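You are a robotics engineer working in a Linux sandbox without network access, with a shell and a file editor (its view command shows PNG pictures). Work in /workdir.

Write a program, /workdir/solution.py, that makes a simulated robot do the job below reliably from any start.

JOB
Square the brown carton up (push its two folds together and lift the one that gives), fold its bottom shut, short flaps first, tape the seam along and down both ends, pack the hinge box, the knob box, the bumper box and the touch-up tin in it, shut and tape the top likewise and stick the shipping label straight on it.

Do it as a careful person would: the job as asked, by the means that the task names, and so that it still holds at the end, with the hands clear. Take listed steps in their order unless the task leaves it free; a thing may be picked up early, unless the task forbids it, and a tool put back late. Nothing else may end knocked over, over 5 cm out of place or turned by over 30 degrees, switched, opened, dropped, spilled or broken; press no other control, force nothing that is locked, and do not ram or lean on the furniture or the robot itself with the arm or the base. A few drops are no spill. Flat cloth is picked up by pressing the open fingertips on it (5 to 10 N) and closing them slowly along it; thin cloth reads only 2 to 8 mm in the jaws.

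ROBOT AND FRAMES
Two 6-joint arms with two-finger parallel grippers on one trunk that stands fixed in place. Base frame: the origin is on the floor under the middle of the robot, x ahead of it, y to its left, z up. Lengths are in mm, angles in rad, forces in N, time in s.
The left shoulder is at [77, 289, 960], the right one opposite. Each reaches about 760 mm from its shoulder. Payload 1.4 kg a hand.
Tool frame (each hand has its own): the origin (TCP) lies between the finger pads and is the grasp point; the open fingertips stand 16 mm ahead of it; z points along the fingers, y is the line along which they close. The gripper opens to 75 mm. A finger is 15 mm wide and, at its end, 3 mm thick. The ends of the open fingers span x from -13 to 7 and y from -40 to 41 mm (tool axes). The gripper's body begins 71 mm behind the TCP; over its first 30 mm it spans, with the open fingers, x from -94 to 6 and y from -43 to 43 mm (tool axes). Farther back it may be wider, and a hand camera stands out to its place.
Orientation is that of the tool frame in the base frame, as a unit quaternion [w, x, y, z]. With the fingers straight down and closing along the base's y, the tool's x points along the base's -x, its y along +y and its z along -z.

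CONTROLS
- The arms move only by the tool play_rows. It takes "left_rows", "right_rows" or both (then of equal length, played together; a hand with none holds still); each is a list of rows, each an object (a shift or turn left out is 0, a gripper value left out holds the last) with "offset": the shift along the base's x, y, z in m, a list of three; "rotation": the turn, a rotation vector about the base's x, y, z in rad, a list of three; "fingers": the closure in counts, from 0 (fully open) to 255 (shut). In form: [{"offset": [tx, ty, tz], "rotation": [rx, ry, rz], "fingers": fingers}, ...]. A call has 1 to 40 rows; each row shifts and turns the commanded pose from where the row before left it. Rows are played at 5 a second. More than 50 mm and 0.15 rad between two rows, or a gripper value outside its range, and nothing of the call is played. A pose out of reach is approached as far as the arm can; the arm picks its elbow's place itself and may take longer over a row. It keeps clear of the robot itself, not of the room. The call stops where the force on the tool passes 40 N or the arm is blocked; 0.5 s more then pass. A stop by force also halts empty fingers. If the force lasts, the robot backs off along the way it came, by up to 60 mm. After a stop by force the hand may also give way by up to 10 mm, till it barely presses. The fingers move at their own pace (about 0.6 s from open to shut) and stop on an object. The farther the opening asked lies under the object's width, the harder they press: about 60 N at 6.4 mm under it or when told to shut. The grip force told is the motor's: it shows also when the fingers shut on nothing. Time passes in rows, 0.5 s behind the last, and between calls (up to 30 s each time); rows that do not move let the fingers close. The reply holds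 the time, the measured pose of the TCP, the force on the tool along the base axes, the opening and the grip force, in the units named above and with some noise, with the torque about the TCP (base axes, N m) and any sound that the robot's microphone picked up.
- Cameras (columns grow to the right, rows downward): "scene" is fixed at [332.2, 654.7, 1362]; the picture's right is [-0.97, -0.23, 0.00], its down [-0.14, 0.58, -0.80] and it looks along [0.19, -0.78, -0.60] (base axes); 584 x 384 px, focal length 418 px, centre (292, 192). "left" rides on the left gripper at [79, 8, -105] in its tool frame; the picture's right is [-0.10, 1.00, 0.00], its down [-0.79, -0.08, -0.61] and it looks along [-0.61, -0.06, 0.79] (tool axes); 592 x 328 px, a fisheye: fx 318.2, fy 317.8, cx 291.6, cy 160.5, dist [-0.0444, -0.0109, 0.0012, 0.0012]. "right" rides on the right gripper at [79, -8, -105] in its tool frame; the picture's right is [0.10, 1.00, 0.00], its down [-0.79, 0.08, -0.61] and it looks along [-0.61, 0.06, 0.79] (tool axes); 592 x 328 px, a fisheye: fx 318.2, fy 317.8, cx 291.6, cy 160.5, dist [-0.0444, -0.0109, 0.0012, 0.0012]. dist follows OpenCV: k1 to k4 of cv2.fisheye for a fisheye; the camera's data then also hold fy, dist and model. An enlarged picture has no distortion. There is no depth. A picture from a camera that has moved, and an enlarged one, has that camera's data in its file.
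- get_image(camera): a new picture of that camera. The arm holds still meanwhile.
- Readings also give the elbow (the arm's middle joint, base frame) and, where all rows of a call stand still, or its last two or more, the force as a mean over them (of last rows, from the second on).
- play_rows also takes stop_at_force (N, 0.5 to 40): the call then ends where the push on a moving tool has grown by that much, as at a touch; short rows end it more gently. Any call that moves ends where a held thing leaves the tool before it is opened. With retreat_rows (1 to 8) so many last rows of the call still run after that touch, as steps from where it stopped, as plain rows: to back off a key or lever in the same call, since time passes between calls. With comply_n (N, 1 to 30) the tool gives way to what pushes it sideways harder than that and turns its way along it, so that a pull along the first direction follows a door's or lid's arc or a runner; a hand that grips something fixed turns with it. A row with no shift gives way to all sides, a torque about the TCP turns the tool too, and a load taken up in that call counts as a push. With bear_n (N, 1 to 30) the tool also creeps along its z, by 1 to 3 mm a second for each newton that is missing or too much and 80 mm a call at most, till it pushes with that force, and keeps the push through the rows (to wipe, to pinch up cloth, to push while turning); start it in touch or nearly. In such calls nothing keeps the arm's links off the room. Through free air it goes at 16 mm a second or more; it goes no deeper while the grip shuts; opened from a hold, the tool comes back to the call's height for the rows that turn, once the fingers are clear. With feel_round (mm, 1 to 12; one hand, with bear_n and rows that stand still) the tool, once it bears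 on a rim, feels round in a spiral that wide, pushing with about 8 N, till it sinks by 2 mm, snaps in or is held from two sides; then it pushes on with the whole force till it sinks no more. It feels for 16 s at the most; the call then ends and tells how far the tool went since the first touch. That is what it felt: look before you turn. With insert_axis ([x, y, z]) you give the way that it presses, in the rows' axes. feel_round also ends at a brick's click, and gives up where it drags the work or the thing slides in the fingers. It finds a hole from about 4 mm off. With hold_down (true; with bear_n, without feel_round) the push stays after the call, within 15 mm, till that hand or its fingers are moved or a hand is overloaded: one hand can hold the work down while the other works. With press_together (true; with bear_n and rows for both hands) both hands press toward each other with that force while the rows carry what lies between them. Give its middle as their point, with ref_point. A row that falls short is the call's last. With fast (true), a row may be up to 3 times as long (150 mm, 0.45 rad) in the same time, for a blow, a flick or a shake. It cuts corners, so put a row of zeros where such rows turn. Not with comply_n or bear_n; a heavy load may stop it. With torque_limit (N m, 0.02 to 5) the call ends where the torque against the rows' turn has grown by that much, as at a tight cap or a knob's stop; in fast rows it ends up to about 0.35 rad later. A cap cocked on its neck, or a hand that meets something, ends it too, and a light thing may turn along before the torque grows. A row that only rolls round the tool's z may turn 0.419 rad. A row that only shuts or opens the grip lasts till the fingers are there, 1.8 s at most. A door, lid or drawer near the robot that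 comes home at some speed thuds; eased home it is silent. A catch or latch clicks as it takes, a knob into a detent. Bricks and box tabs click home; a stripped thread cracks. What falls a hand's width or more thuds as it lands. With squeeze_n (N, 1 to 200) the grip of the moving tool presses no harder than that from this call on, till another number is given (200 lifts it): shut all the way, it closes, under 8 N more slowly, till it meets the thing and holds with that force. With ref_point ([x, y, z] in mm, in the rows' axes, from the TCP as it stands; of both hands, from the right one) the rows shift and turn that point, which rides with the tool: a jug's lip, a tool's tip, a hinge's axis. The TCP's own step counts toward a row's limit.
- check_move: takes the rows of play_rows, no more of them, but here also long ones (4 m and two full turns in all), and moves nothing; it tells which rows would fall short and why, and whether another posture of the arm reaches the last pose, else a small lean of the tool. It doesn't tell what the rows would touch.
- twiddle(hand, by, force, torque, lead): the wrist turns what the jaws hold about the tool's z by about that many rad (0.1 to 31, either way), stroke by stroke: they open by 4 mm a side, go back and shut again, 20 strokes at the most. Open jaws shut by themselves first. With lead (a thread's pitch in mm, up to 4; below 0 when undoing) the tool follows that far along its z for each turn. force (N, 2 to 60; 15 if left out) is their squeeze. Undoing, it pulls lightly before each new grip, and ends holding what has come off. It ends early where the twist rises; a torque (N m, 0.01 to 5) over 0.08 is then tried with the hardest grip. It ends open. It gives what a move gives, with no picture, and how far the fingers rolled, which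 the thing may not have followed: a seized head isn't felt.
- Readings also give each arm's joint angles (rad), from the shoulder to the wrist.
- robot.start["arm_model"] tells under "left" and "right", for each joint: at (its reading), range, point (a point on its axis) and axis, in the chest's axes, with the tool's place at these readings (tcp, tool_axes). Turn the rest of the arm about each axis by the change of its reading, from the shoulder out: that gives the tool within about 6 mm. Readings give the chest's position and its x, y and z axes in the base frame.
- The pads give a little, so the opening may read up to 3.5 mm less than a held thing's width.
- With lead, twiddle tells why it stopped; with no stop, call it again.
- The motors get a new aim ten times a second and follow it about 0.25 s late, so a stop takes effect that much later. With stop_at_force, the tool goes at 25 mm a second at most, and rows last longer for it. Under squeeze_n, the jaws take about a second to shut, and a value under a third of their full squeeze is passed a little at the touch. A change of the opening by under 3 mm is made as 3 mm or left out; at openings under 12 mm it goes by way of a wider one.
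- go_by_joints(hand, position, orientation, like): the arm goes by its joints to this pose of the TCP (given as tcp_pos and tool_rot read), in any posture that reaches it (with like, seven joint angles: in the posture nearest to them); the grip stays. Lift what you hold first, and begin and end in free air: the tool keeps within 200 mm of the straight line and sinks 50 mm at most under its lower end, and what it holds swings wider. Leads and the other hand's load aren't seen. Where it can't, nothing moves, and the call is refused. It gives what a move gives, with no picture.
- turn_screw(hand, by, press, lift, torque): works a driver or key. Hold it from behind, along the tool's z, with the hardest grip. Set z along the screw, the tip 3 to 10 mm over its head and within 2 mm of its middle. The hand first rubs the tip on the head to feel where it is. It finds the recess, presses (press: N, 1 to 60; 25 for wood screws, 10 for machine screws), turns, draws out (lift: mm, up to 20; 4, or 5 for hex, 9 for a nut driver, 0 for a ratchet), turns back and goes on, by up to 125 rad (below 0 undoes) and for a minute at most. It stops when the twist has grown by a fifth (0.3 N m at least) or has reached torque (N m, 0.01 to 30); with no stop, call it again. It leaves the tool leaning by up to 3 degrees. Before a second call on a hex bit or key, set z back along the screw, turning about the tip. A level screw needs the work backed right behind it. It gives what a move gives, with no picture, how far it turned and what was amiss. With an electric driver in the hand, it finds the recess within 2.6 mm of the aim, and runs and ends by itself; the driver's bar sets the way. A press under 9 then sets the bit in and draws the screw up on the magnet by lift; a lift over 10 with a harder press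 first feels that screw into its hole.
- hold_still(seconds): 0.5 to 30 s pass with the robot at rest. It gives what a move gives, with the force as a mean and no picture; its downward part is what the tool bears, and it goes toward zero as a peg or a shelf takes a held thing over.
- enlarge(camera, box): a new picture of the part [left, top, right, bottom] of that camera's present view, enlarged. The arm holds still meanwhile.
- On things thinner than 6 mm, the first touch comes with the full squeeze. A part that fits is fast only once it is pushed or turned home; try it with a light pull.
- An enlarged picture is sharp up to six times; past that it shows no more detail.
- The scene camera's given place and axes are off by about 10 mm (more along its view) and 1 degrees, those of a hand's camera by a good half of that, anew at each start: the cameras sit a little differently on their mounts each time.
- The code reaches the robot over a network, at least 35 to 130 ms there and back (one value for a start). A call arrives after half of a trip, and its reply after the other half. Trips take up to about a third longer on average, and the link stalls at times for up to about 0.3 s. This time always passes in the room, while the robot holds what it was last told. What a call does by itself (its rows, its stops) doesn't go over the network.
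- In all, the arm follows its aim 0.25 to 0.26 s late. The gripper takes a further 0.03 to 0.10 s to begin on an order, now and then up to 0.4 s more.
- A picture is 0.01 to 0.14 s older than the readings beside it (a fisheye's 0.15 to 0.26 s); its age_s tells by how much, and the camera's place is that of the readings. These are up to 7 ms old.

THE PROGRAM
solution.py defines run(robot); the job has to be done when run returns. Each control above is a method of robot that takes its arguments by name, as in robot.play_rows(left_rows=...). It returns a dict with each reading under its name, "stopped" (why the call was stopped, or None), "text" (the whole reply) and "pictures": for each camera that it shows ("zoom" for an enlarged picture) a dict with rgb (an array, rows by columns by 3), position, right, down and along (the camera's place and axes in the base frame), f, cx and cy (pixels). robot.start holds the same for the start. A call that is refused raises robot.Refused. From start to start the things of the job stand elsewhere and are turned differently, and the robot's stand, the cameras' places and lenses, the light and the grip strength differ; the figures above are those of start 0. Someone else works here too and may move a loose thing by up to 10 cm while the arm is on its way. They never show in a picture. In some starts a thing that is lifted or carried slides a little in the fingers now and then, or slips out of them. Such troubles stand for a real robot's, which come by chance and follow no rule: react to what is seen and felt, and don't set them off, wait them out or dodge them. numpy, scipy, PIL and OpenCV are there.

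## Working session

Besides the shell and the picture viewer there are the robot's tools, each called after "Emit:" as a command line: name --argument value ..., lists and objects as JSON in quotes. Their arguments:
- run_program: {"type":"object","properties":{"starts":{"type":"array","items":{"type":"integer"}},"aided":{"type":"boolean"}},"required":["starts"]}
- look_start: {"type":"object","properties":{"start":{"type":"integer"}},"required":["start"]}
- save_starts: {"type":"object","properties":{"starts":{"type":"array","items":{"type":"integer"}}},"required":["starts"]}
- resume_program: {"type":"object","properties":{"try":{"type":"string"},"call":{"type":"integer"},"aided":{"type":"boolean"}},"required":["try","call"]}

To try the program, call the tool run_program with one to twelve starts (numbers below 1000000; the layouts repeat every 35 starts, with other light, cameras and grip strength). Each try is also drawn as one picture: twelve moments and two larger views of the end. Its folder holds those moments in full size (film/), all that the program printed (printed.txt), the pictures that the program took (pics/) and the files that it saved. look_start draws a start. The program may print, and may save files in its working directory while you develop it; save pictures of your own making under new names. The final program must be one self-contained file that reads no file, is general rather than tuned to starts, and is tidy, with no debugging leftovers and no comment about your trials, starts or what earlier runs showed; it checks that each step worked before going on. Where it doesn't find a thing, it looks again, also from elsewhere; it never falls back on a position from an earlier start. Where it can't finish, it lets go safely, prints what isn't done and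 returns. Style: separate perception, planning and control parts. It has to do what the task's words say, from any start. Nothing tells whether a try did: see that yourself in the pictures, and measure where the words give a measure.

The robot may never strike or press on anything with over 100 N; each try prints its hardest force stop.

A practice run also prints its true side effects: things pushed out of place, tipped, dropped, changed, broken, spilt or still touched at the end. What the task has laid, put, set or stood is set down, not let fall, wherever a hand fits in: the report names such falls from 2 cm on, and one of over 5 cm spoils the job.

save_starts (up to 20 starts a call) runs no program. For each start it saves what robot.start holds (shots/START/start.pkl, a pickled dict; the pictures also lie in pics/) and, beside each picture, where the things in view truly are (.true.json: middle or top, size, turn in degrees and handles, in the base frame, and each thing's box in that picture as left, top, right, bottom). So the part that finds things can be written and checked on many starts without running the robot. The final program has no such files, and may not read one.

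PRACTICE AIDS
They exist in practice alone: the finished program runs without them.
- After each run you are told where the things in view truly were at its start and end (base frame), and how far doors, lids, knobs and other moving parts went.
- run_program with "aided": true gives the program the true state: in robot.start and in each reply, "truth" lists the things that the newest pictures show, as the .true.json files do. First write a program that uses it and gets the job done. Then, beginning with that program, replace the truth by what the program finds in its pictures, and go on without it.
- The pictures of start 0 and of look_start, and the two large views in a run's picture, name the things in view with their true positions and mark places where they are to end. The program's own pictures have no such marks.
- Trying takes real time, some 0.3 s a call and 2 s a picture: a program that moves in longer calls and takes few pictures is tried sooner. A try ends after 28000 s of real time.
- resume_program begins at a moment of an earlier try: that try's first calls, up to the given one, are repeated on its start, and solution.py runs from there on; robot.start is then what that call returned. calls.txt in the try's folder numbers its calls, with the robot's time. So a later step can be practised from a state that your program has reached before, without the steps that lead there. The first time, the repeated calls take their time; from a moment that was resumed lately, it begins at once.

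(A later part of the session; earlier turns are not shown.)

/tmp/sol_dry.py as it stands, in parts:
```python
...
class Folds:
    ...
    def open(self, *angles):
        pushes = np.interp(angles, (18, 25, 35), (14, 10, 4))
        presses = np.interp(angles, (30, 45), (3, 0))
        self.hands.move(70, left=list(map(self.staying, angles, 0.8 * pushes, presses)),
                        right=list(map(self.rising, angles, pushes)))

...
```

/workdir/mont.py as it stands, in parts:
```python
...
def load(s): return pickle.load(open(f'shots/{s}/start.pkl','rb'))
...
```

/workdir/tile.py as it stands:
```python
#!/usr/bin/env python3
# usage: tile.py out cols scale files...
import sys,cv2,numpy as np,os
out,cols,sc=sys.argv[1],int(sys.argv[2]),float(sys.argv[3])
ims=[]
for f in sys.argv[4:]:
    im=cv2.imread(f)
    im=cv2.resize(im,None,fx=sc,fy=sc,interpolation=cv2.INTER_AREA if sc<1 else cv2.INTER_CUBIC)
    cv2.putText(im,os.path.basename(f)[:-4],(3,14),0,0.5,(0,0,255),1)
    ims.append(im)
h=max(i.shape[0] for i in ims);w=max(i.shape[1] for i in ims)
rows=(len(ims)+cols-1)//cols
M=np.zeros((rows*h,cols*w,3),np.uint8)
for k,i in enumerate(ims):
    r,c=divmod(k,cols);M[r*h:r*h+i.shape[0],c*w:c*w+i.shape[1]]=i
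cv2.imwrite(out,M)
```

View /workdir/v/end075.png

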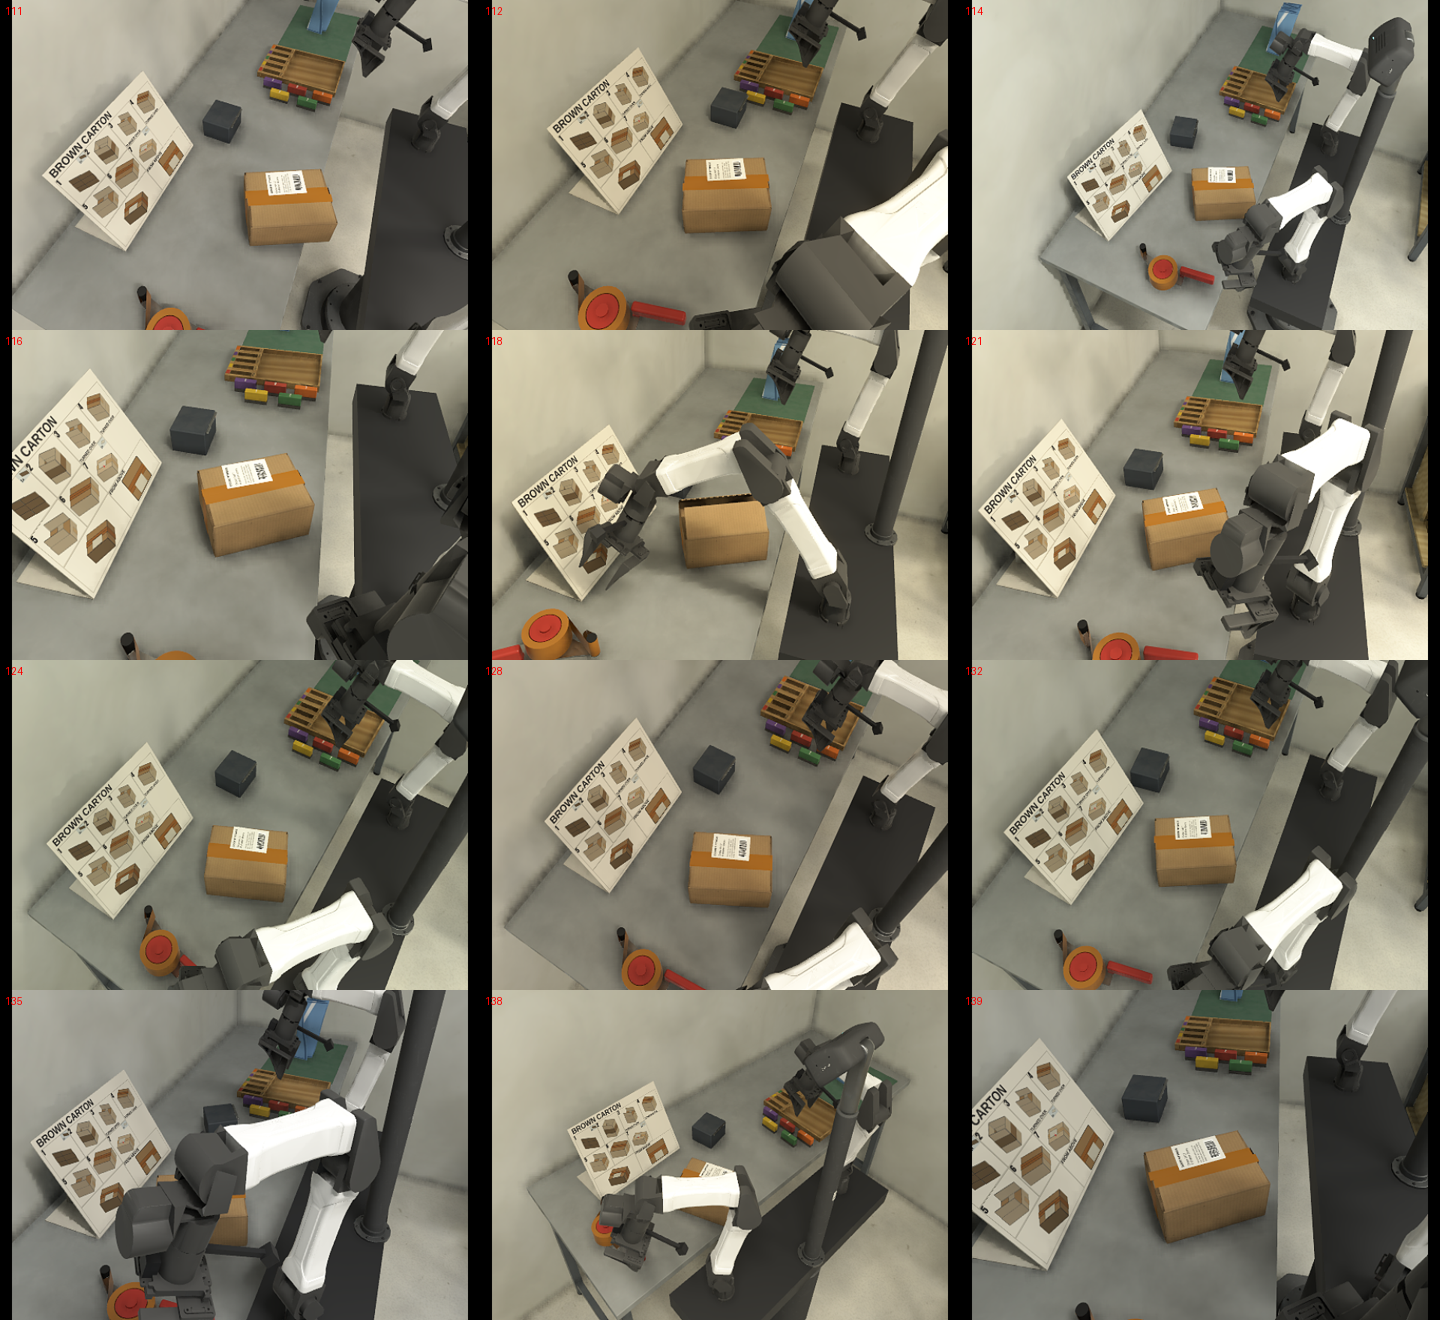

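```bash
cd /workdir; sed -n 736,800p runs/075_start118/calls.txt | tr '\n' ';' | cut -c1-2500; echo; cat runs/075_start118/printed.txt; P=runs/075_start118/pics; python3 tile.py v/f118.png 3 0.8 $P/744_left.png $P/752_left.png $P/755_left.png $P/758_right.png $P/776_left.png $P/783_left.png $P/786_left.png $P/789_left.png $P/792_left.png; cat exp/m.py | head -80
```

```text
736 1460.4 s play_rows;737 1464.5 s play_rows;738 1465.6 s hold_still;739 1465.7 s get_image;740 1469.8 s play_rows;741 1470.8 s hold_still;742 1471.0 s get_image;743 1475.8 s play_rows;744 1477.8 s play_rows;745 1481.9 s play_rows;746 1485.9 s play_rows;747 1487.0 s hold_still;748 1487.1 s get_image;749 1491.2 s play_rows;750 1492.3 s hold_still;751 1492.4 s get_image;752 1497.2 s play_rows;753 1499.2 s play_rows;754 1503.3 s play_rows;755 1507.3 s play_rows;756 1508.4 s hold_still;757 1508.5 s get_image;758 1512.6 s play_rows;759 1513.7 s hold_still;760 1513.8 s get_image;761 1518.6 s play_rows;762 1520.7 s play_rows;763 1524.7 s play_rows;764 1528.8 s play_rows;765 1529.9 s hold_still;766 1530.0 s get_image;767 1534.1 s play_rows;768 1535.2 s hold_still;769 1535.3 s get_image;770 1540.0 s play_rows;771 1542.1 s play_rows;772 1546.1 s play_rows;773 1550.2 s play_rows;774 1551.3 s hold_still;775 1551.4 s get_image;776 1555.5 s play_rows;777 1556.6 s hold_still;778 1556.7 s get_image;779 1561.5 s play_rows;780 1563.5 s play_rows;781 1567.6 s play_rows;782 1571.3 s play_rows;783 1572.4 s hold_still;784 1572.5 s get_image;785 1577.2 s play_rows;786 1578.3 s hold_still;787 1578.4 s get_image;

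Trouble: the touch-up tin has been moved.
Trouble: an arm was held up on its way.
Trouble: the tape gun has been moved.
Trouble: the left hand cannot reach [652. 424. 871.].
Trouble: the left hand cannot reach [652. 424. 871.].
Trouble: the left hand cannot reach [652. 424. 871.].
Trouble: the left hand cannot reach [652. 424. 871.].
Trouble: the left hand cannot reach [652. 424. 871.].
Not done: taping the top, putting the tape gun back, sticking the label on.
import glob
for f in sorted(glob.glob('/workdir/src/[0-8]*.py')): exec(open(f).read())
np.set_printoptions(linewidth=200,suppress=True,precision=2)
import json,pickle,sys
def truths(k): return {t['name']:t for f in glob.glob(f'/workdir/shots/{k}/pics/*.true.json') for t in json.load(open(f))['things']}
def flat_truth(T):
    t=T.get('brown carton inside') 
    if t: return np.r_[vec(*t['top'][:2])+45*vec(-sind(t['yaw']),cosd(t['yaw'])),t['yaw']]
    t=T['brown carton left wall']; yaw=np.degrees(np.arctan2(-t['axis'][1],-t['axis'][0]))-90
    return np.r_[vec(*t['centre'][:2])+35*vec(cosd(yaw),sind(yaw)),yaw]
def loadview(f):
    p,cam,P,R,post,hid,T=pickle.load(open(f,'rb')); p['rgb']=cv2.imdecode(p['rgb'],1); v=View(p,cam); v.pose=Pose(P,R); v.posture=post; v.hidden=cv2.imdecode(hid,0); v.T=T; v.n=int(f[-8:-4]); return v
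def loadviews(run,a=0,b=9999): return [loadview(f) for f in sorted(glob.glob(f'/workdir/runs/{run}/st/v*.pkl')) if a<=int(f[-8:-4])<=b and 'dist' in pickle.load(open(f,'rb'))[0]]
log=print
class _U(pickle.Unpickler):
    def persistent_load(s,i): return None
    def find_class(s,m,n): return globals()[n] if n in globals() and not m.startswith(('numpy','scipy')) else super().find_class(m,n)
def loadjob(run,n): return _U(open(f'/workdir/runs/{run}/st/{n}.pkl','rb')).load()
def surveyed(k):
    run=f'066_start{k}'; job,T=loadjob(run,72); vs=loadviews(run,0,72)
    for v in vs:
        if v.posture is not None:
            v.width=75; v.blockers=job.hands[OTHER[v.camera]].spheres+(0,0,0,12); v.ride(job.hands[v.camera].build,6)
    return job,vs,T
KS=[4,12,14,17,22,24,26,28,29,30]
def grid(ims,cols,s=1):
    ims=[cv2.resize(i,(592,328)) if i.shape[:2]!=ims[0].shape[:2] else i for i in ims]
    while len(ims)%cols: ims.append(0*ims[0])
    g=np.vstack([np.hstack(ims[i:i+cols]) for i in range(0,len(ims),cols)]); cv2.imwrite('v/a.png',cv2.resize(g,None,fx=s,fy=s,interpolation=cv2.INTER_AREA)[...,::-1])
def gauge_of(job,k):
    f=flat_truth(truths(k)); return Pose((*job.place[:2],0),rz(job.place[2]))@Pose((*f[:2],0),rz(f[2])).inverse()
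def tp(T,n,g): t=T[n]; return g@Pose(t['centre'],rz(t['yaw']))
def crops(vs,look,solids,rad=70,size=160,reach=15):
    out=[]; c=np.mean([s[0] for s in solids],0)
    for v in vs:
        px=v.project(c)[0]
        if not(0<px[0]<v.rgb.shape[1] and 0<px[1]<v.rgb.shape[0]): continue
        r=rad*v.focal[0]/np.linalg.norm(c-v.pose.p); s=size/2/r
        M=np.array([[s,0,size/2-s*px[0]],[0,s,size/2-s*px[1]]])
        W=lambda im,f=cv2.INTER_LINEAR: cv2.warpAffine(im,M,(size,size),flags=f)
        if W(v.hidden).mean()>0.9: continue
        im=W(v.rgb).copy()
        for m,col in ((v.hidden,(90,90,90)),(v.blots(look.colours),(255,0,255))):
            cv2.drawContours(im,cv2.findContours((W(m*255)>127).astype(np.uint8),cv2.RETR_LIST,cv2.CHAIN_APPROX_NONE)[0],-1,col,1)
        uv=np.mgrid[:size,:size][::-1].reshape(2,-1).T
        inside=(ray_gaps(v.pose.p,v.rays((uv-M[:,2])/s)@v.pose.R.T,solids)<0).reshape(size,size).astype(np.uint8)
        cv2.drawContours(im,cv2.findContours(inside,cv2.RETR_LIST,cv2.CHAIN_APPROX_NONE)[0],-1,(0,255,255),1)
        ra=v.outline(look,solids,reach,4)
        if len(ra):
            for p in v.project(v.pose(ra*100))*s+M[:,2]: cv2.circle(im,tuple(map(int,p.round())),1,(255,0,0),-1)
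        cv2.putText(im,str(v.n),(2,12),0,0.4,(255,255,0)); out.append(im)
    return out
class Eyes: pass
def overlay(v,solids,look=None,reach=15):
    im=v.rgb.copy(); uv=np.mgrid[:328:2,:592:2][::-1].reshape(2,-1).T
    inside=cv2.resize((ray_gaps(v.pose.p,v.rays(uv)@v.pose.R.T,solids)<0).reshape(164,296).astype(np.uint8),(592,328))
    cv2.drawContours(im,cv2.findContours(inside,cv2.RETR_LIST,cv2.CHAIN_APPROX_NONE)[0],-1,(0,255,255),1)
    ra=v.outline(look or LOOKS['carton'],solids,reach,4)
    if len(ra):
        for p in v.project(v.pose(ra*100)): cv2.circle(im,tuple(map(int,p.round())),2,(255,0,0),-1)
    cv2.putText(im,str(v.n),(2,20),0,0.7,(255,255,0),2); return im
```

View /workdir/v/f118.png

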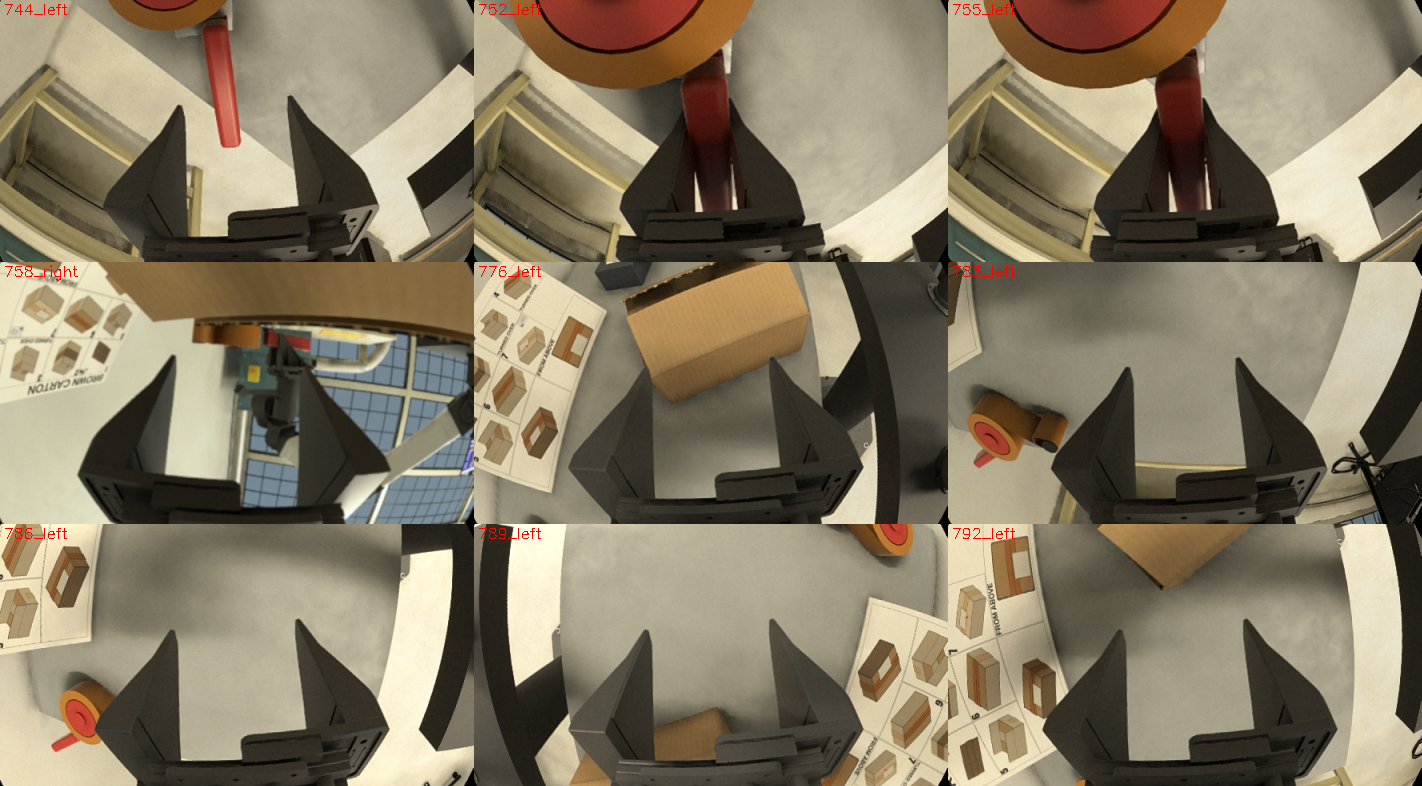

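```bash
cd /workdir; cat runs/075_start111/pics/$(ls runs/075_start111/pics | grep json | tail -1); echo; cat > exp/ends.py <<'E'
import sys,glob,cv2,numpy as np
run,n=sys.argv[1],int(sys.argv[2])
fs=sorted(glob.glob(f'runs/{run}/pics/*.png'),key=lambda f:int(f.split('/')[-1].split('_')[0]))[-n:]
out=[]
for f in fs:
    im=cv2.imread(f); h=cv2.cvtColor(cv2.GaussianBlur(im,(5,5),0),cv2.COLOR_BGR2HSV)
    m=((h[...,0]>9)&(h[...,0]<22)&(h[...,1]>95)&(h[...,2]>50)).astype(np.uint8)
    m=cv2.morphologyEx(m,cv2.MORPH_OPEN,np.ones((9,9)))
    k,l,s,c=cv2.connectedComponentsWithStats(m)
    if k<2: continue
    i=1+s[1:,4].argmax(); x,y,w,hh,a=s[i]
    if a<3000: continue
    r=max(w,hh)/2+10; sc=120/r
    M=np.array([[sc,0,120-sc*(x+w/2)],[0,sc,120-sc*(y+hh/2)]])
    o=cv2.warpAffine(im,M,(240,240)); cv2.putText(o,f.split('/')[-1][:-4],(2,12),0,.45,(0,255,255)); out.append(o)
while len(out)%6: out.append(out[0]*0)
cv2.imwrite('v/a.png',np.vstack([np.hstack(out[i:i+6]) for i in range(0,len(out),6)]))
E
python3 exp/ends.py 075_start114 42
```

```text
{"position": [382.6, 64.0, 1152.5], "right": [-0.9381, 0.2385, -0.2511], "down": [0.2126, 0.969, 0.1262], "along": [0.2734, 0.065, -0.9597], "f": 318.2, "cx": 291.6, "cy": 160.5, "fy": 317.8, "dist": [-0.0444, -0.0109, 0.0012, 0.0012], "model": "fisheye", "age_s": 0.218}
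```

View /workdir/v/a.png

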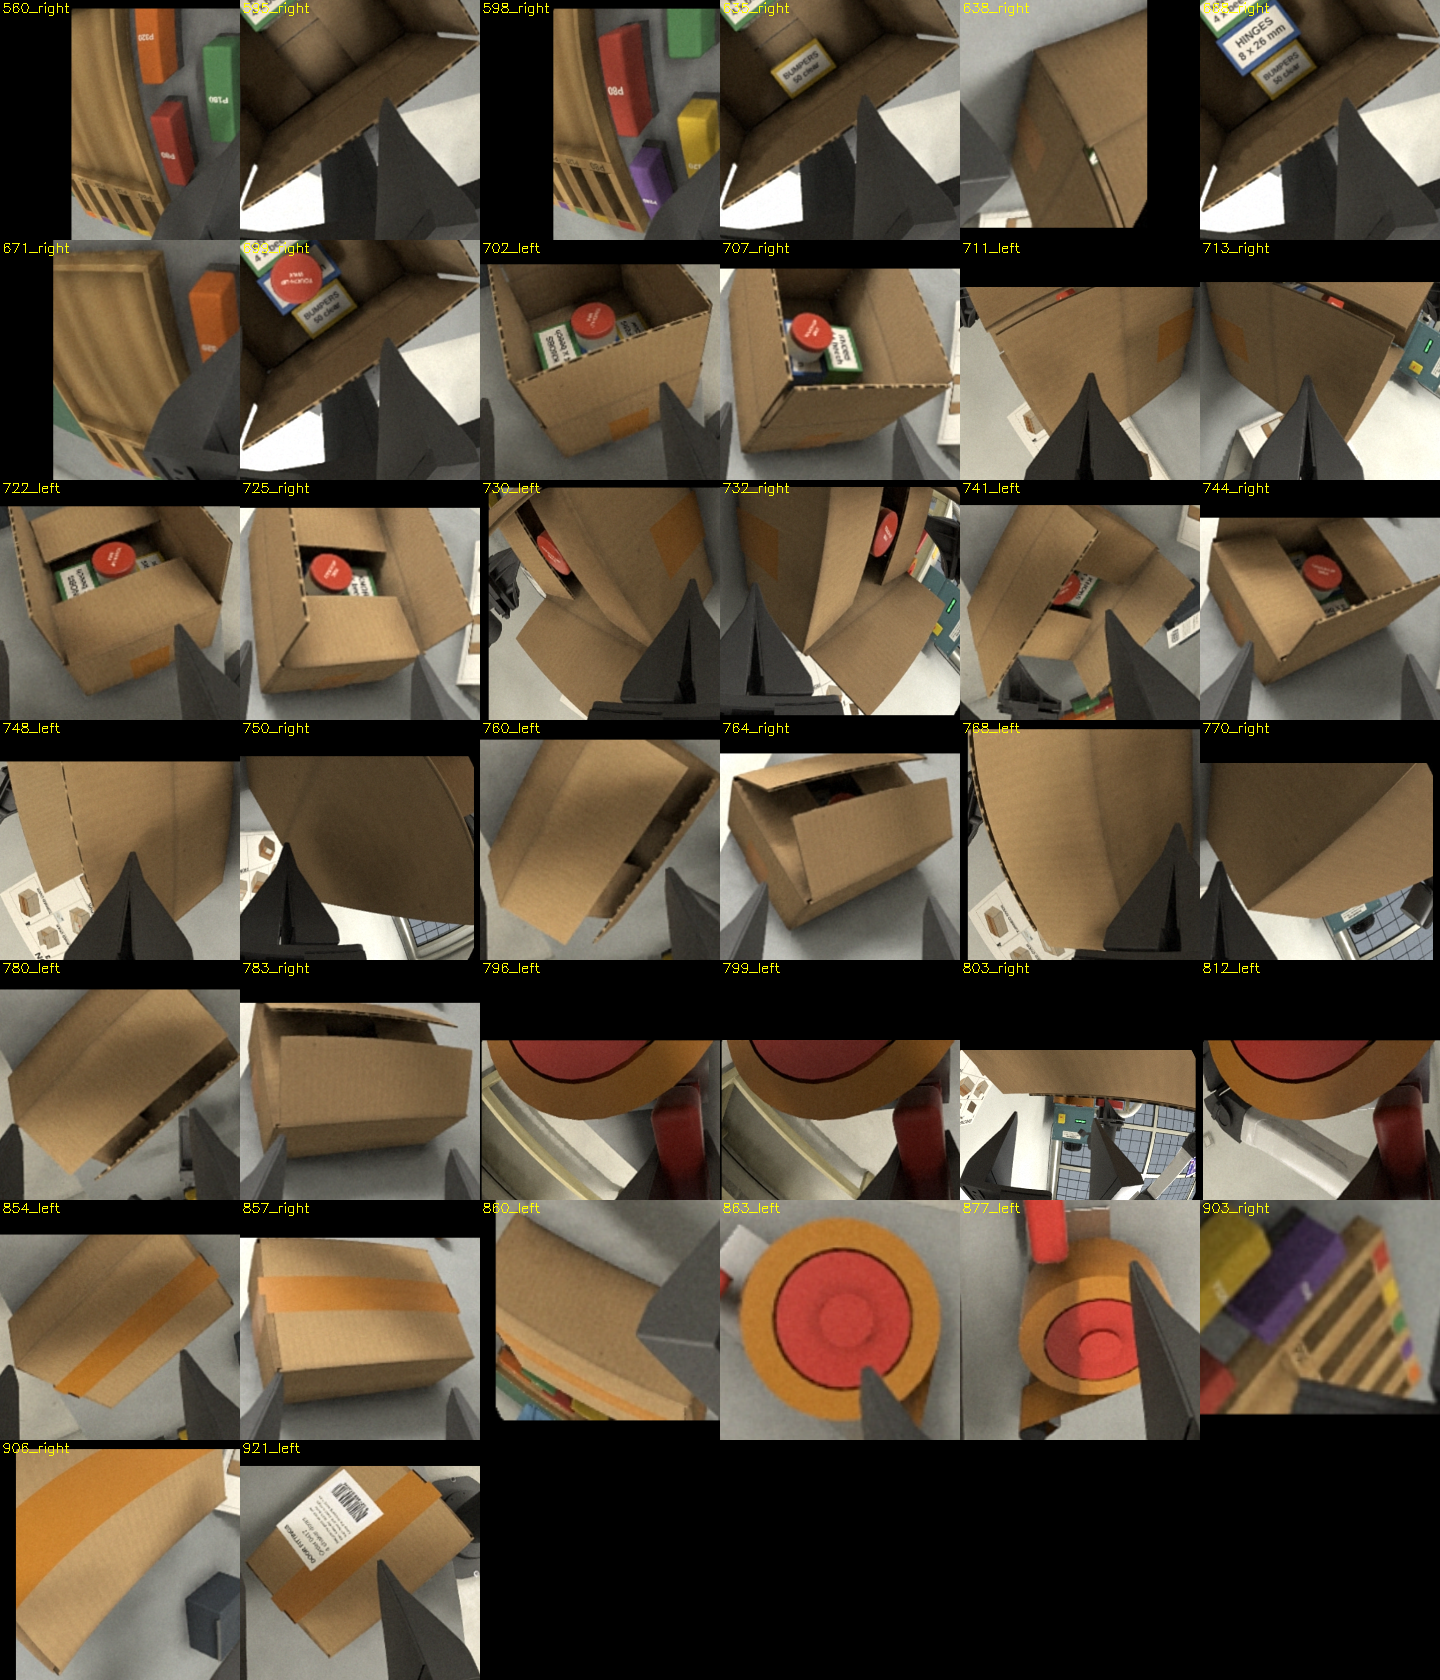

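```bash
cd /workdir; cat src/60_job.py; cat src/78_label.py
```

```text
# ----------------------------------------------------------------------------
# The job
# ----------------------------------------------------------------------------

SURVEY = {"left": [(0.6, 0.34, 1.73, 1.25, 1.26, 0.25), (-0.47, 0.4, 2.34, 0.97, 0.55, 1.07),
                   (0.35, -0.03, 1.05, 1.14, 1.19, 1.76), (0.6, -0.22, 2.32, 0.59, 2.11, -0.25),
                   (0.47, 0.46, 1.67, 1.36, 2.2, -1.28), (0.33, 0.17, 2.08, 0.23, 1.17, -1.85),
                   (-0.16, 0.32, 1.7, 1.14, 1.34, -1.42), (-0.36, 0.01, 1.32, 1.27, 1.83, -1.03)],
          "right": [(-0.16, -0.13, 2.57, 0.03, 0.38, 1.82), (0.46, 1.12, 0.93, 1.39, 0.45, 1.79),
                    (-0.35, 0.34, 2.4, 1.16, 0.47, 0.67), (0.78, 0.45, 1.67, 1.12, 1.83, 0.46),
                    (0.58, -0.11, 1.57, 0.72, 2.22, -0.9), (0.8, 0.5, 1.77, 0.78, 2.04, -1.66),
                    (0.12, 0.32, 1.92, 0.57, 0.86, -1.27), (-0.32, 0.71, 1.41, 1.21, 0.6, -1.81)]}
OVERVIEW = {"left": [(400, 450, (-10, 0, 380)), (640, 150, (-220, 50, 380))],
            "right": [(570, -170, (-150, -30, 370)), (600, -400, (-110, 20, 370)), (370, -450, (-10, 20, 380))]}
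REST = {"left": (-1.0, -0.25, 1.75, 1.3, 1.4, -0.3), "right": (-0.1, -0.25, 1.75, 1.3, 1.5, -0.1)}


class Job:
    """What the steps share: the hands, and where the things are."""

    def __init__(self, robot):
        self.robot, self.hands = robot, Hands(robot)
        self.fixed = [(Pose((600, 0, TABLE)), (900, 1500, 170)), (Pose((760, 250, 900), ry(20)), (150, 700, 500))]
        self.things, self.borrowed, self.packed, self.possible = {}, {}, [], []
        self.carton = self.edge = self.left_edge = self.places = self.reserved = self.gun_home = None
        self.labelled = False

    def surroundings(self, without=None):
        """The boxes of all that stands on the table, but for the carton."""
        return self.fixed + [box for name, pose in self.things.items() if name != without for box in bulk(name, pose)]

    def boxes(self, carton=None):
        carton = carton or self.carton
        return self.surroundings() + (carton.panels if carton else [])

    def travel(self, hand, goal):
        self.hands.travel(hand, goal, self.boxes())

    def tuned(self, paths, cartons, size):
        return tuned(self.hands, paths, lambda numbers: list(map(self.boxes, cartons(numbers))), size, 3)

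    def leaned(self, paths, cartons):
        return leaned(self.hands, paths, [self.boxes(carton) for carton in cartons])

    def take_posture(self, hand, q):
        self.hands[hand].opening = 75
        self.travel(hand, self.hands[hand].build.seat @ arm_chain(hand, q)[0])

    def resting(self, hand):
        arm = self.hands[hand]
        return np.abs(arm.build.joints(arm.aim.pose)[0] - REST[hand]).max() < 0.08

    def rest(self, *hands):
        for hand in hands:
            if self.hands[hand].lost or not self.resting(hand):
                self.take_posture(hand, REST[hand])

    def look(self, hand):
        """A picture from where a hand is."""
        self.hands.wait(0.5)
        arm, view = self.hands[hand], View(self.robot.get_image(camera=hand)["pictures"][hand], hand)
        view.posture, view.width = (arm.q, arm.torques), arm.width
        view.blockers = np.vstack([self.hands[OTHER[hand]].spheres + (0, 0, 0, 12),
                                   *(placed(arm.pose, spheres) for spheres in arm.held)])
        view.ride(arm.build, 6 if self.carton else 22)
        return view

    def look_at(self, hand, target, offset):
        """A hand's picture of a target, taken from about an offset away."""
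        arm = self.hands[hand]
        contact, opening = arm.contact, arm.opening
        arm.prepare((0, 0, 150), 75)
        self.travel(hand, vantage(arm, target, vec(*offset), self.hands[OTHER[hand]].spheres, self.boxes()))
        arm.prepare(contact, opening)
        return self.look(hand)

    def close_in(self, **goals):
        """Take hands to poses by the carton, and make sure from there that it is still in its place."""
        for hand, goal in goals.items():
            self.travel(hand, goal)
        shares = [bare_share(self.look(hand), self.carton) for hand in goals]
        log("   BARE", np.round(shares, 3).tolist())
        if max(shares) > 0.12:
            raise Failure("the carton has been moved")


def survey(job):
    """Look at the table from many postures, to learn how the arms are built and where the things are."""
    views = []
    job.rest("right")
    for hand in SIDE:
        for q in SURVEY[hand]:
            job.take_posture(hand, q)
            views.append(job.look(hand))
        views += [job.look_at(hand, vec(x, y, TABLE), offset) for x, y, offset in OVERVIEW[hand]]
        job.rest(hand)
        views.append(job.look(hand))
    place = guess_flat_carton(views)
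    if place is None:
        raise Failure("no flat carton is to be seen")
    place, errors, misfit = calibrate(views, place)
    log("CAL", place, misfit)
    if misfit > 2:
        raise Failure("the pictures of the carton do not agree")
    for hand in SIDE:
        job.hands[hand].rebuild(errors[hand])
    for view in views:
        view.ride(job.hands[view.camera].build, 6)
    job.carton = lying_carton(*place)
    map_table(job, views)


def map_table(job, views):
    """Note where the things and the table's edges are, and choose the places to work at."""
    for name in BULK:
        pose = locate(views, LOOKS[name])[0]
        hand = "left" if name == "tape gun" else "right"
        for x, y in itertools.product((420, 680), (400, 150)) if pose is None else ():
            views.append(job.look_at(hand, vec(x, SIDE[hand] * y, TABLE), (200 - x / 2, 0, 340)))
        pose = pose or locate(views, LOOKS[name])[0] or locate(views[-4:], LOOKS[name])[0]
        if pose is None:
            raise Failure(f"the {name} is not to be seen")
        job.things[name] = pose
    steps = light_steps(views) * clear_of(job.carton.panels)
    job.edge, job.left_edge = find_table(steps)
    foot = find_leaflet(steps, job.edge)
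    job.fixed = [(foot @ Pose(R=ry(LEAFLET_LEAN)) @ Pose(np.multiply(LEAFLET, (0.5, 0, 0.5))), LEAFLET)]
    job.fixed += find_clutter(views, job.edge, job.boxes())
    job.places, job.reserved = work_places(job.edge, job.things["tape gun"].p, foot.p)


def search(job, hand, name):
    """Find a thing again round where it was, from above and if need be from the sides."""
    last, look, views = job.things[name], LOOKS[name], []
    for shift in ((0, 0, 0), (0, 90, 0), (0, -90, 0), (-90, 0, 0)):
        views.append(job.look_at(hand, last.p + shift, (200 - last.p[0] / 2, 0, 310)))
        pose, share = max(refine(views, look, last), locate(views, look, within(last, 60 + 70 * len(views))),
                          key=lambda found: found[1] if found[0] else 0)
        if pose and share > 0.8 - 0.08 * len(views):
            job.things[name] = standing(*pose.p[:2], last.yaw + wrap(pose.yaw - last.yaw, look.period), pose.p[2])
            return job.things[name]
    raise Failure(f"the {name} is not to be found")


def approach(job, hand, name, tool):
    """Take a hand to a pose by a thing, and give the thing's exact pose as it is seen from there."""
    def unmoved(seen):
        return max(np.divide(seen.gap(planned), (15, 0.25))) < 1

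    planned = job.things[name]
    job.travel(hand, planned @ tool)
    pose, share = refine([job.look(hand)], LOOKS[name], planned)
    log("   APP", name, pose and (pose.p - planned.p, round(pose.yaw - planned.yaw, 1)), round(share, 2))
    if pose is None or not unmoved(pose):
        pose = search(job, hand, name)
        if not unmoved(pose):
            raise Failure(f"the {name} has been moved")
        job.travel(hand, pose @ tool)
    job.things[name] = pose
    return pose


def find_carton(job):
    """Look from both sides where the carton is, and whether in the expected or another possible state; gives the views."""
    views = []
    for offset in ((-70, 260, 330), (-170, 130, 370)):
        views += [job.look_at(hand, job.carton.pose.p, np.multiply(offset, (1, side, 1))) for hand, side in SIDE.items()]
        cartons, shares = zip(*[fit_carton(views, carton) for carton in (job.carton, *job.possible)])
        best = np.argmax(shares) if max(shares) > shares[0] + 0.06 else 0
        if shares[best] > 0.72 - 0.06 * len(views):
            job.carton, job.possible = cartons[best], []
            return views
    raise Failure("the carton does not look as it should")


PINCH = Pose((-50, 0, 0), ry(22) @ rx(90) @ ry(-90) @ DOWN) @ Pose((0, 0, -8))
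LABEL_PLACE = Pose((0, -42, LID + CARD))


def take_label(job):
    """Pinch the label's free end and draw it off its feeder."""
    hands, arm = job.hands, job.hands.right
    label, goal = search(job, "right", "label"), job.carton.pose @ LABEL_PLACE
    arm.prepare((0, 0, 8), 30)

    def paths(numbers):
        pinch = Pose(PINCH(arm.contact), turn(numbers[0] * EZ) @ PINCH.R) @ Pose(-arm.contact)
        return {"right": [label @ pinch, label @ pinch.shifted((-28, 0, 0)), label @ pinch.shifted((-75, 0, 40)),
                          goal @ pinch.shifted((10, 0, 30)), goal @ pinch.shifted((-60, 0, 30))]}

    pinch = label.inverse() @ paths(job.tuned(paths, lambda numbers: [job.carton] * 5, 1))["right"][0]
    approach(job, "right", "label", pinch.shifted((-50, 0, 45)))
    hands.move(80, right=label @ pinch.shifted((-28, 0, 0)))
    hands.settle("right")
    for back in (0, 6, 12):
        tool = label @ pinch.shifted(-back * EX)
        hands.move(50, right=tool)
        hands.settle("right")
        hands.grip(right=0)
        log("  PINCH", arm.width)
        if arm.width < 2:
            break
        hands.grip(right=arm.opening)
    else:
        raise Failure("the fingers catch the label's feeder")
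    hands.move(30, rest=2, right=tool.shifted(label.R @ (-28, 0, 5)))
    hands.move(40, right=tool.shifted(label.R @ (-80, 0, 45)))
    hands.move(80, right=tool.shifted(label.R @ (-80, 0, 150)))
    if refine([job.look("right")], LOOKS["label"], label)[0]:
        raise Failure("the label is still on its feeder")
    arm.hold(pinch.inverse(), np.array([(-10, 0, -35, 55)]), 0)
    job.borrowed["right"] = "label", label, pinch


def lay_label(job):
    """Lay the held label along the shut top, hanging end first, and press it on."""
    hands, pinch, goal = job.hands, job.borrowed["right"][2], job.carton.pose @ LABEL_PLACE
    hands.right.contact = vec(0, 0, 8)
    hands.left.prepare((3, 0, TIP), 0)

    def held(along, up):
        return goal @ pinch.shifted((along, 0, up - CARD))

    def finger(along, up=0, press=0):
        return Aim(goal @ hands.left.touching((along, 0, up - CARD), rz(-70) @ ry(-30) @ DOWN), -press * EZ)

    job.close_in(right=held(26, 130))
    hands.settle("right")
    hands.move(40, rest=2, right=[held(26, 62), held(11, 40), held(2, 16), held(0, 9)])
    hands.right.release()
    job.labelled = True
    job.travel("left", finger(30, 30).pose)
    hands.move(40, rest=2, left=[finger(30), finger(30, press=8)])
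    hands.grip(right=10)
    hands.move(40, right=held(-33, 16))
    hands.move(right=held(-73, 60))
    job.rest("right")
    for last, along in ((30, -5), (-5, -42)):
        hands.move(50, rest=2, left=[finger(last), finger(last, 14), finger(along, 14), finger(along), finger(along, press=8)])
    hands.move(60, left=[finger(-42), finger(-42, 40)])


def stick_label(job):
    job.rest("left")
    if not job.labelled and not job.hands.right.held:
        take_label(job)
    if not job.labelled:
        lay_label(job)
    goal = job.carton.pose @ LABEL_PLACE
    views = [job.look_at("left", goal.p, (-60, 60, 300))]
    label = refine(views, LOOKS["label"], goal)[0]
    carton = fit_carton(views, job.carton)[0]
    log("  LABEL", label and ((carton.pose.inverse() @ label).p, label.yaw - carton.pose.yaw))
    if label is None or abs(wrap(label.yaw - carton.pose.yaw, 90)) > 10:
        raise Failure("the label does not lie straight on the carton")
```

```bash
cd /workdir; cat > exp/keys.py <<'E'
import sys,glob,cv2,json,numpy as np
S=205
def crop(f):
    im=cv2.imread(f); o=cv2.resize(im[0:290,150:440],(S,S),interpolation=cv2.INTER_AREA); o=(255*(o/255)**0.8).astype(np.uint8)
    cv2.putText(o,f.split('/')[1].split('start')[1]+' '+f.split('/')[-1][:-4],(2,12),0,.45,(0,255,255)); return o
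def hsv(f): return cv2.cvtColor(cv2.GaussianBlur(cv2.imread(f),(5,5),0),cv2.COLOR_BGR2HSV).astype(int)
def red(f):
    h=hsv(f)[20:170,220:370]; return (((h[...,0]<6)|(h[...,0]>174))&(h[...,1]>140)).sum()
rows=[]
for run in sys.argv[2:]:
    fs=sorted(glob.glob(f'runs/{run}/pics/*.png'),key=lambda f:int(f.split('/')[-1].split('_')[0]))
    J=[json.load(open(f[:-4]+'.json')) for f in fs]
    d=np.array([70,-260,-330.]); d/=np.linalg.norm(d)
    pairs=[i for i in range(30,len(fs)-1) if 'left' in fs[i] and 'right' in fs[i+1] and np.dot(J[i]['along'],d)>0.93 and np.dot(J[i+1]['along'],d*(1,-1,1))>0.93 and J[i]['position'][2]>1050 and J[i+1]['position'][2]>1050]
    held=[i for i in range(30,len(fs)) if 'left' in fs[i] and (lambda h:(((h[...,0]<6)|(h[...,0]>174))&(h[...,1]>120)).mean())(hsv(fs[i])[:40,120:250])>0.7]
    bottom=min(p for p in pairs if p>max(h for h in held if h<len(fs)*0.65))
    packed=min(p for p in pairs if p>bottom+8 and red(fs[p])>500 and red(fs[p+1])>300)
    top=min(p for p in pairs if p>held[-1])
    rows.append(np.hstack([crop(fs[i]) for i in (bottom,bottom+1,packed,packed+1,top,top+1,-1)]))
cv2.imwrite(sys.argv[1],np.vstack(rows))
E
python3 exp/keys.py v/k1.png 075_start{111,112,114,116,121,124}; python3 exp/keys.py v/k2.png 075_start{128,132,135,138,139}
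```

```text
Traceback (most recent call last):
  File "/workdir/exp/keys.py", line 16, in <module>
    bottom=min(p for p in pairs if p>max(h for h in held if h<len(fs)*0.65))
  File "/workdir/exp/keys.py", line 16, in <genexpr>
    bottom=min(p for p in pairs if p>max(h for h in held if h<len(fs)*0.65))
                                     ~~~^^^^^^^^^^^^^^^^^^^^^^^^^^^^^^^^^^^
ValueError: max() iterable argument is empty
Traceback (most recent call last):
  File "/workdir/exp/keys.py", line 16, in <module>
    bottom=min(p for p in pairs if p>max(h for h in held if h<len(fs)*0.65))
  File "/workdir/exp/keys.py", line 16, in <genexpr>
    bottom=min(p for p in pairs if p>max(h for h in held if h<len(fs)*0.65))
                                     ~~~^^^^^^^^^^^^^^^^^^^^^^^^^^^^^^^^^^^
ValueError: max() iterable argument is empty
```

View /workdir/v/k1.png

```text
The path /workdir/v/k1.png does not exist. Please provide a valid path.
```

View /workdir/v/k2.png

```text
The path /workdir/v/k2.png does not exist. Please provide a valid path.
```

```bash
cd /workdir; sed -i 's/\[:40,120:250\])>0.7/[:35,130:215])>0.8/; s/h\[...,0\]>174/h[...,0]>168/g; s/len(fs)\*0.65/len(fs)*0.72/' exp/keys.py; python3 exp/keys.py v/k1.png 075_start{111,112,114,116,121,124}; python3 exp/keys.py v/k2.png 075_start{128,132,135,138,139}; ls -la v/k?.png
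```

```text
-rw-r--r-- 1 agent agent 2509550 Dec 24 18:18 v/k1.png
-rw-r--r-- 1 agent agent 2106588 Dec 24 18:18 v/k2.png
```

View /workdir/v/k1.png

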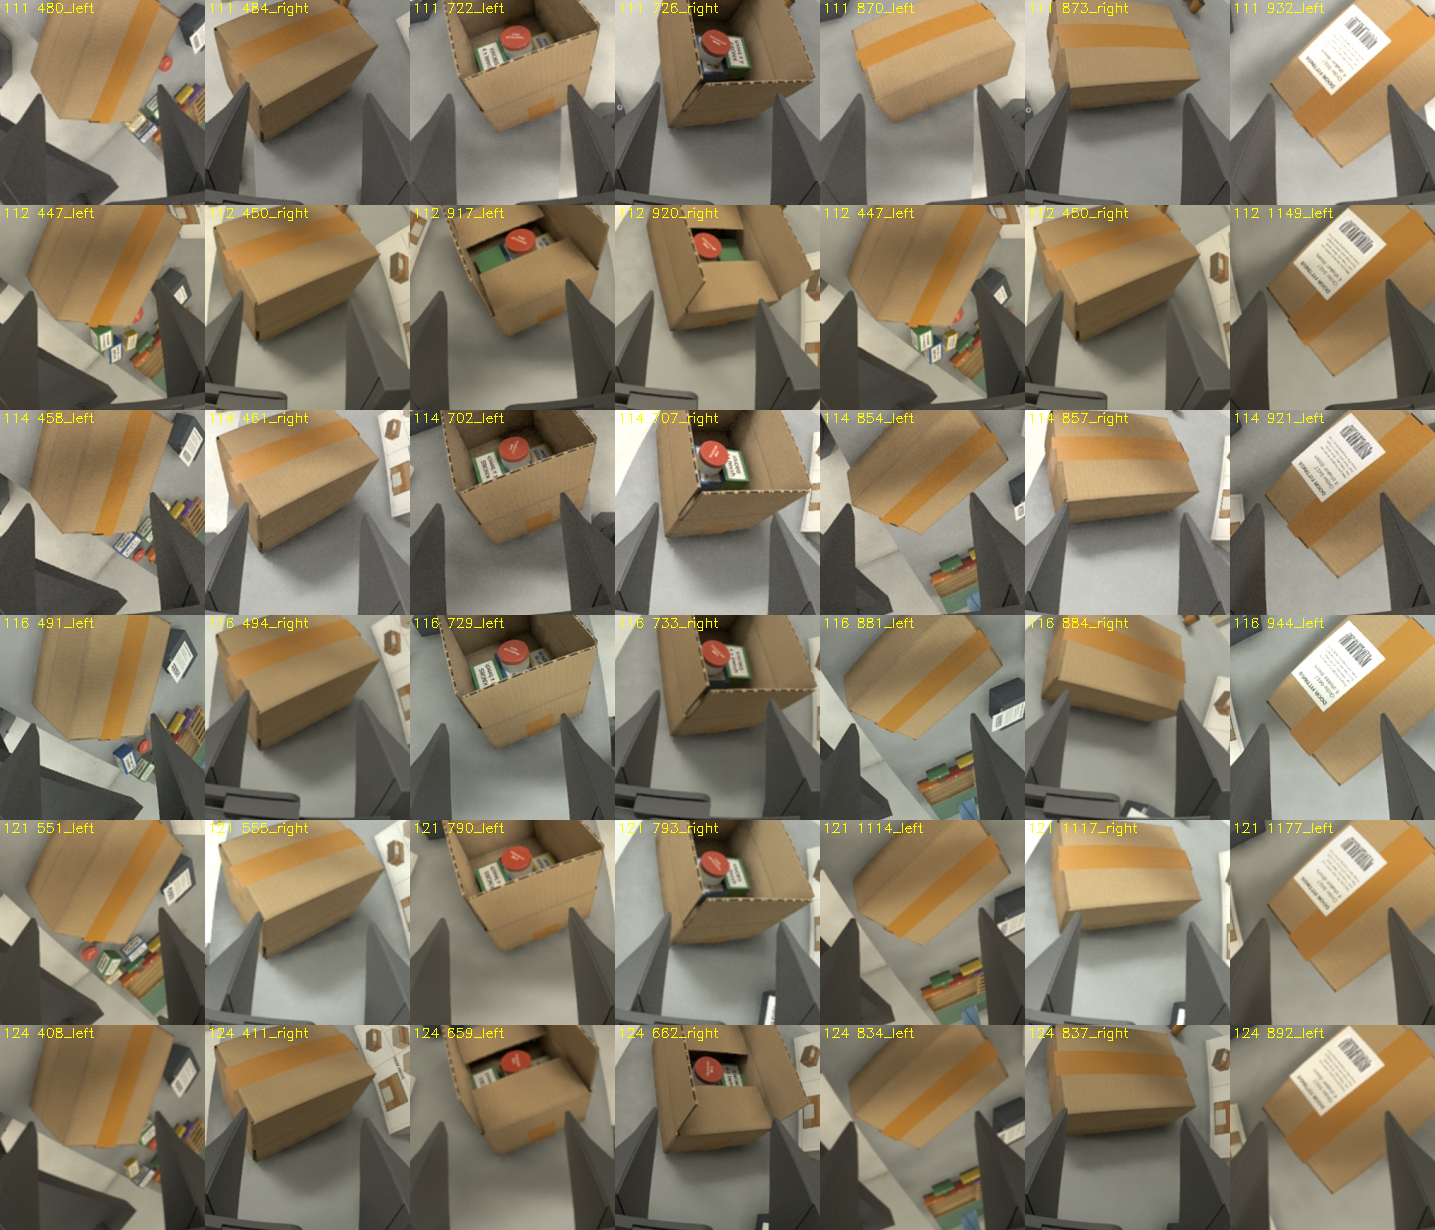

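View /workdir/v/k2.png

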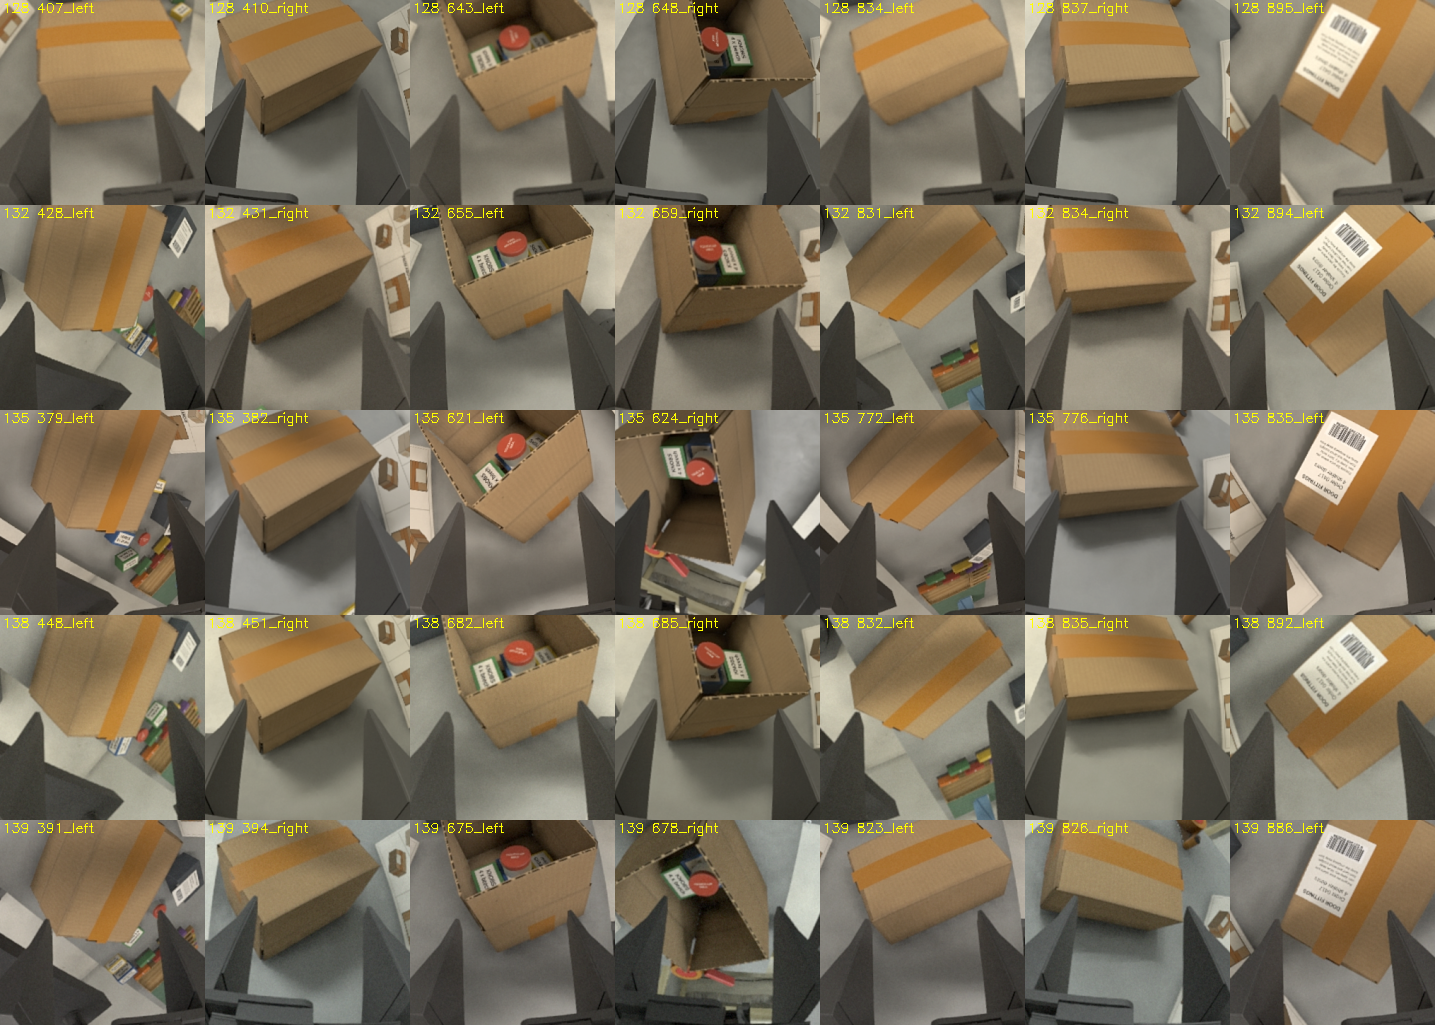

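```bash
cd /workdir; cat > exp/far.py <<'E'
import sys,glob,cv2,json,numpy as np
out=[]
for s,(x,y) in {111:(385,250),116:(340,205),121:(300,235),132:(315,230),139:(330,230),112:(330,230),124:(330,245),128:(335,250),114:(350,230)}.items():
    im=cv2.imread(sorted(glob.glob(f'runs/075_start{s}/film/*.png'))[-1])
    o=cv2.resize(im[y-70:y+70,x-100:x+40],None,fx=2.4,fy=2.4,interpolation=cv2.INTER_CUBIC); o=(255*(o/255)**0.7).astype(np.uint8)
    cv2.putText(o,str(s),(2,14),0,.5,(0,0,255)); out.append(o)
cv2.imwrite('v/a.png',np.vstack([np.hstack(out[i:i+3]) for i in range(0,9,3)]))
E
python3 exp/far.py; P=runs/075_start128/pics; python3 tile.py v/b.png 3 0.8 $(ls $P/*left.png | sort -t/ -k4 -n | tail -6)
```

```text
(no output)
```

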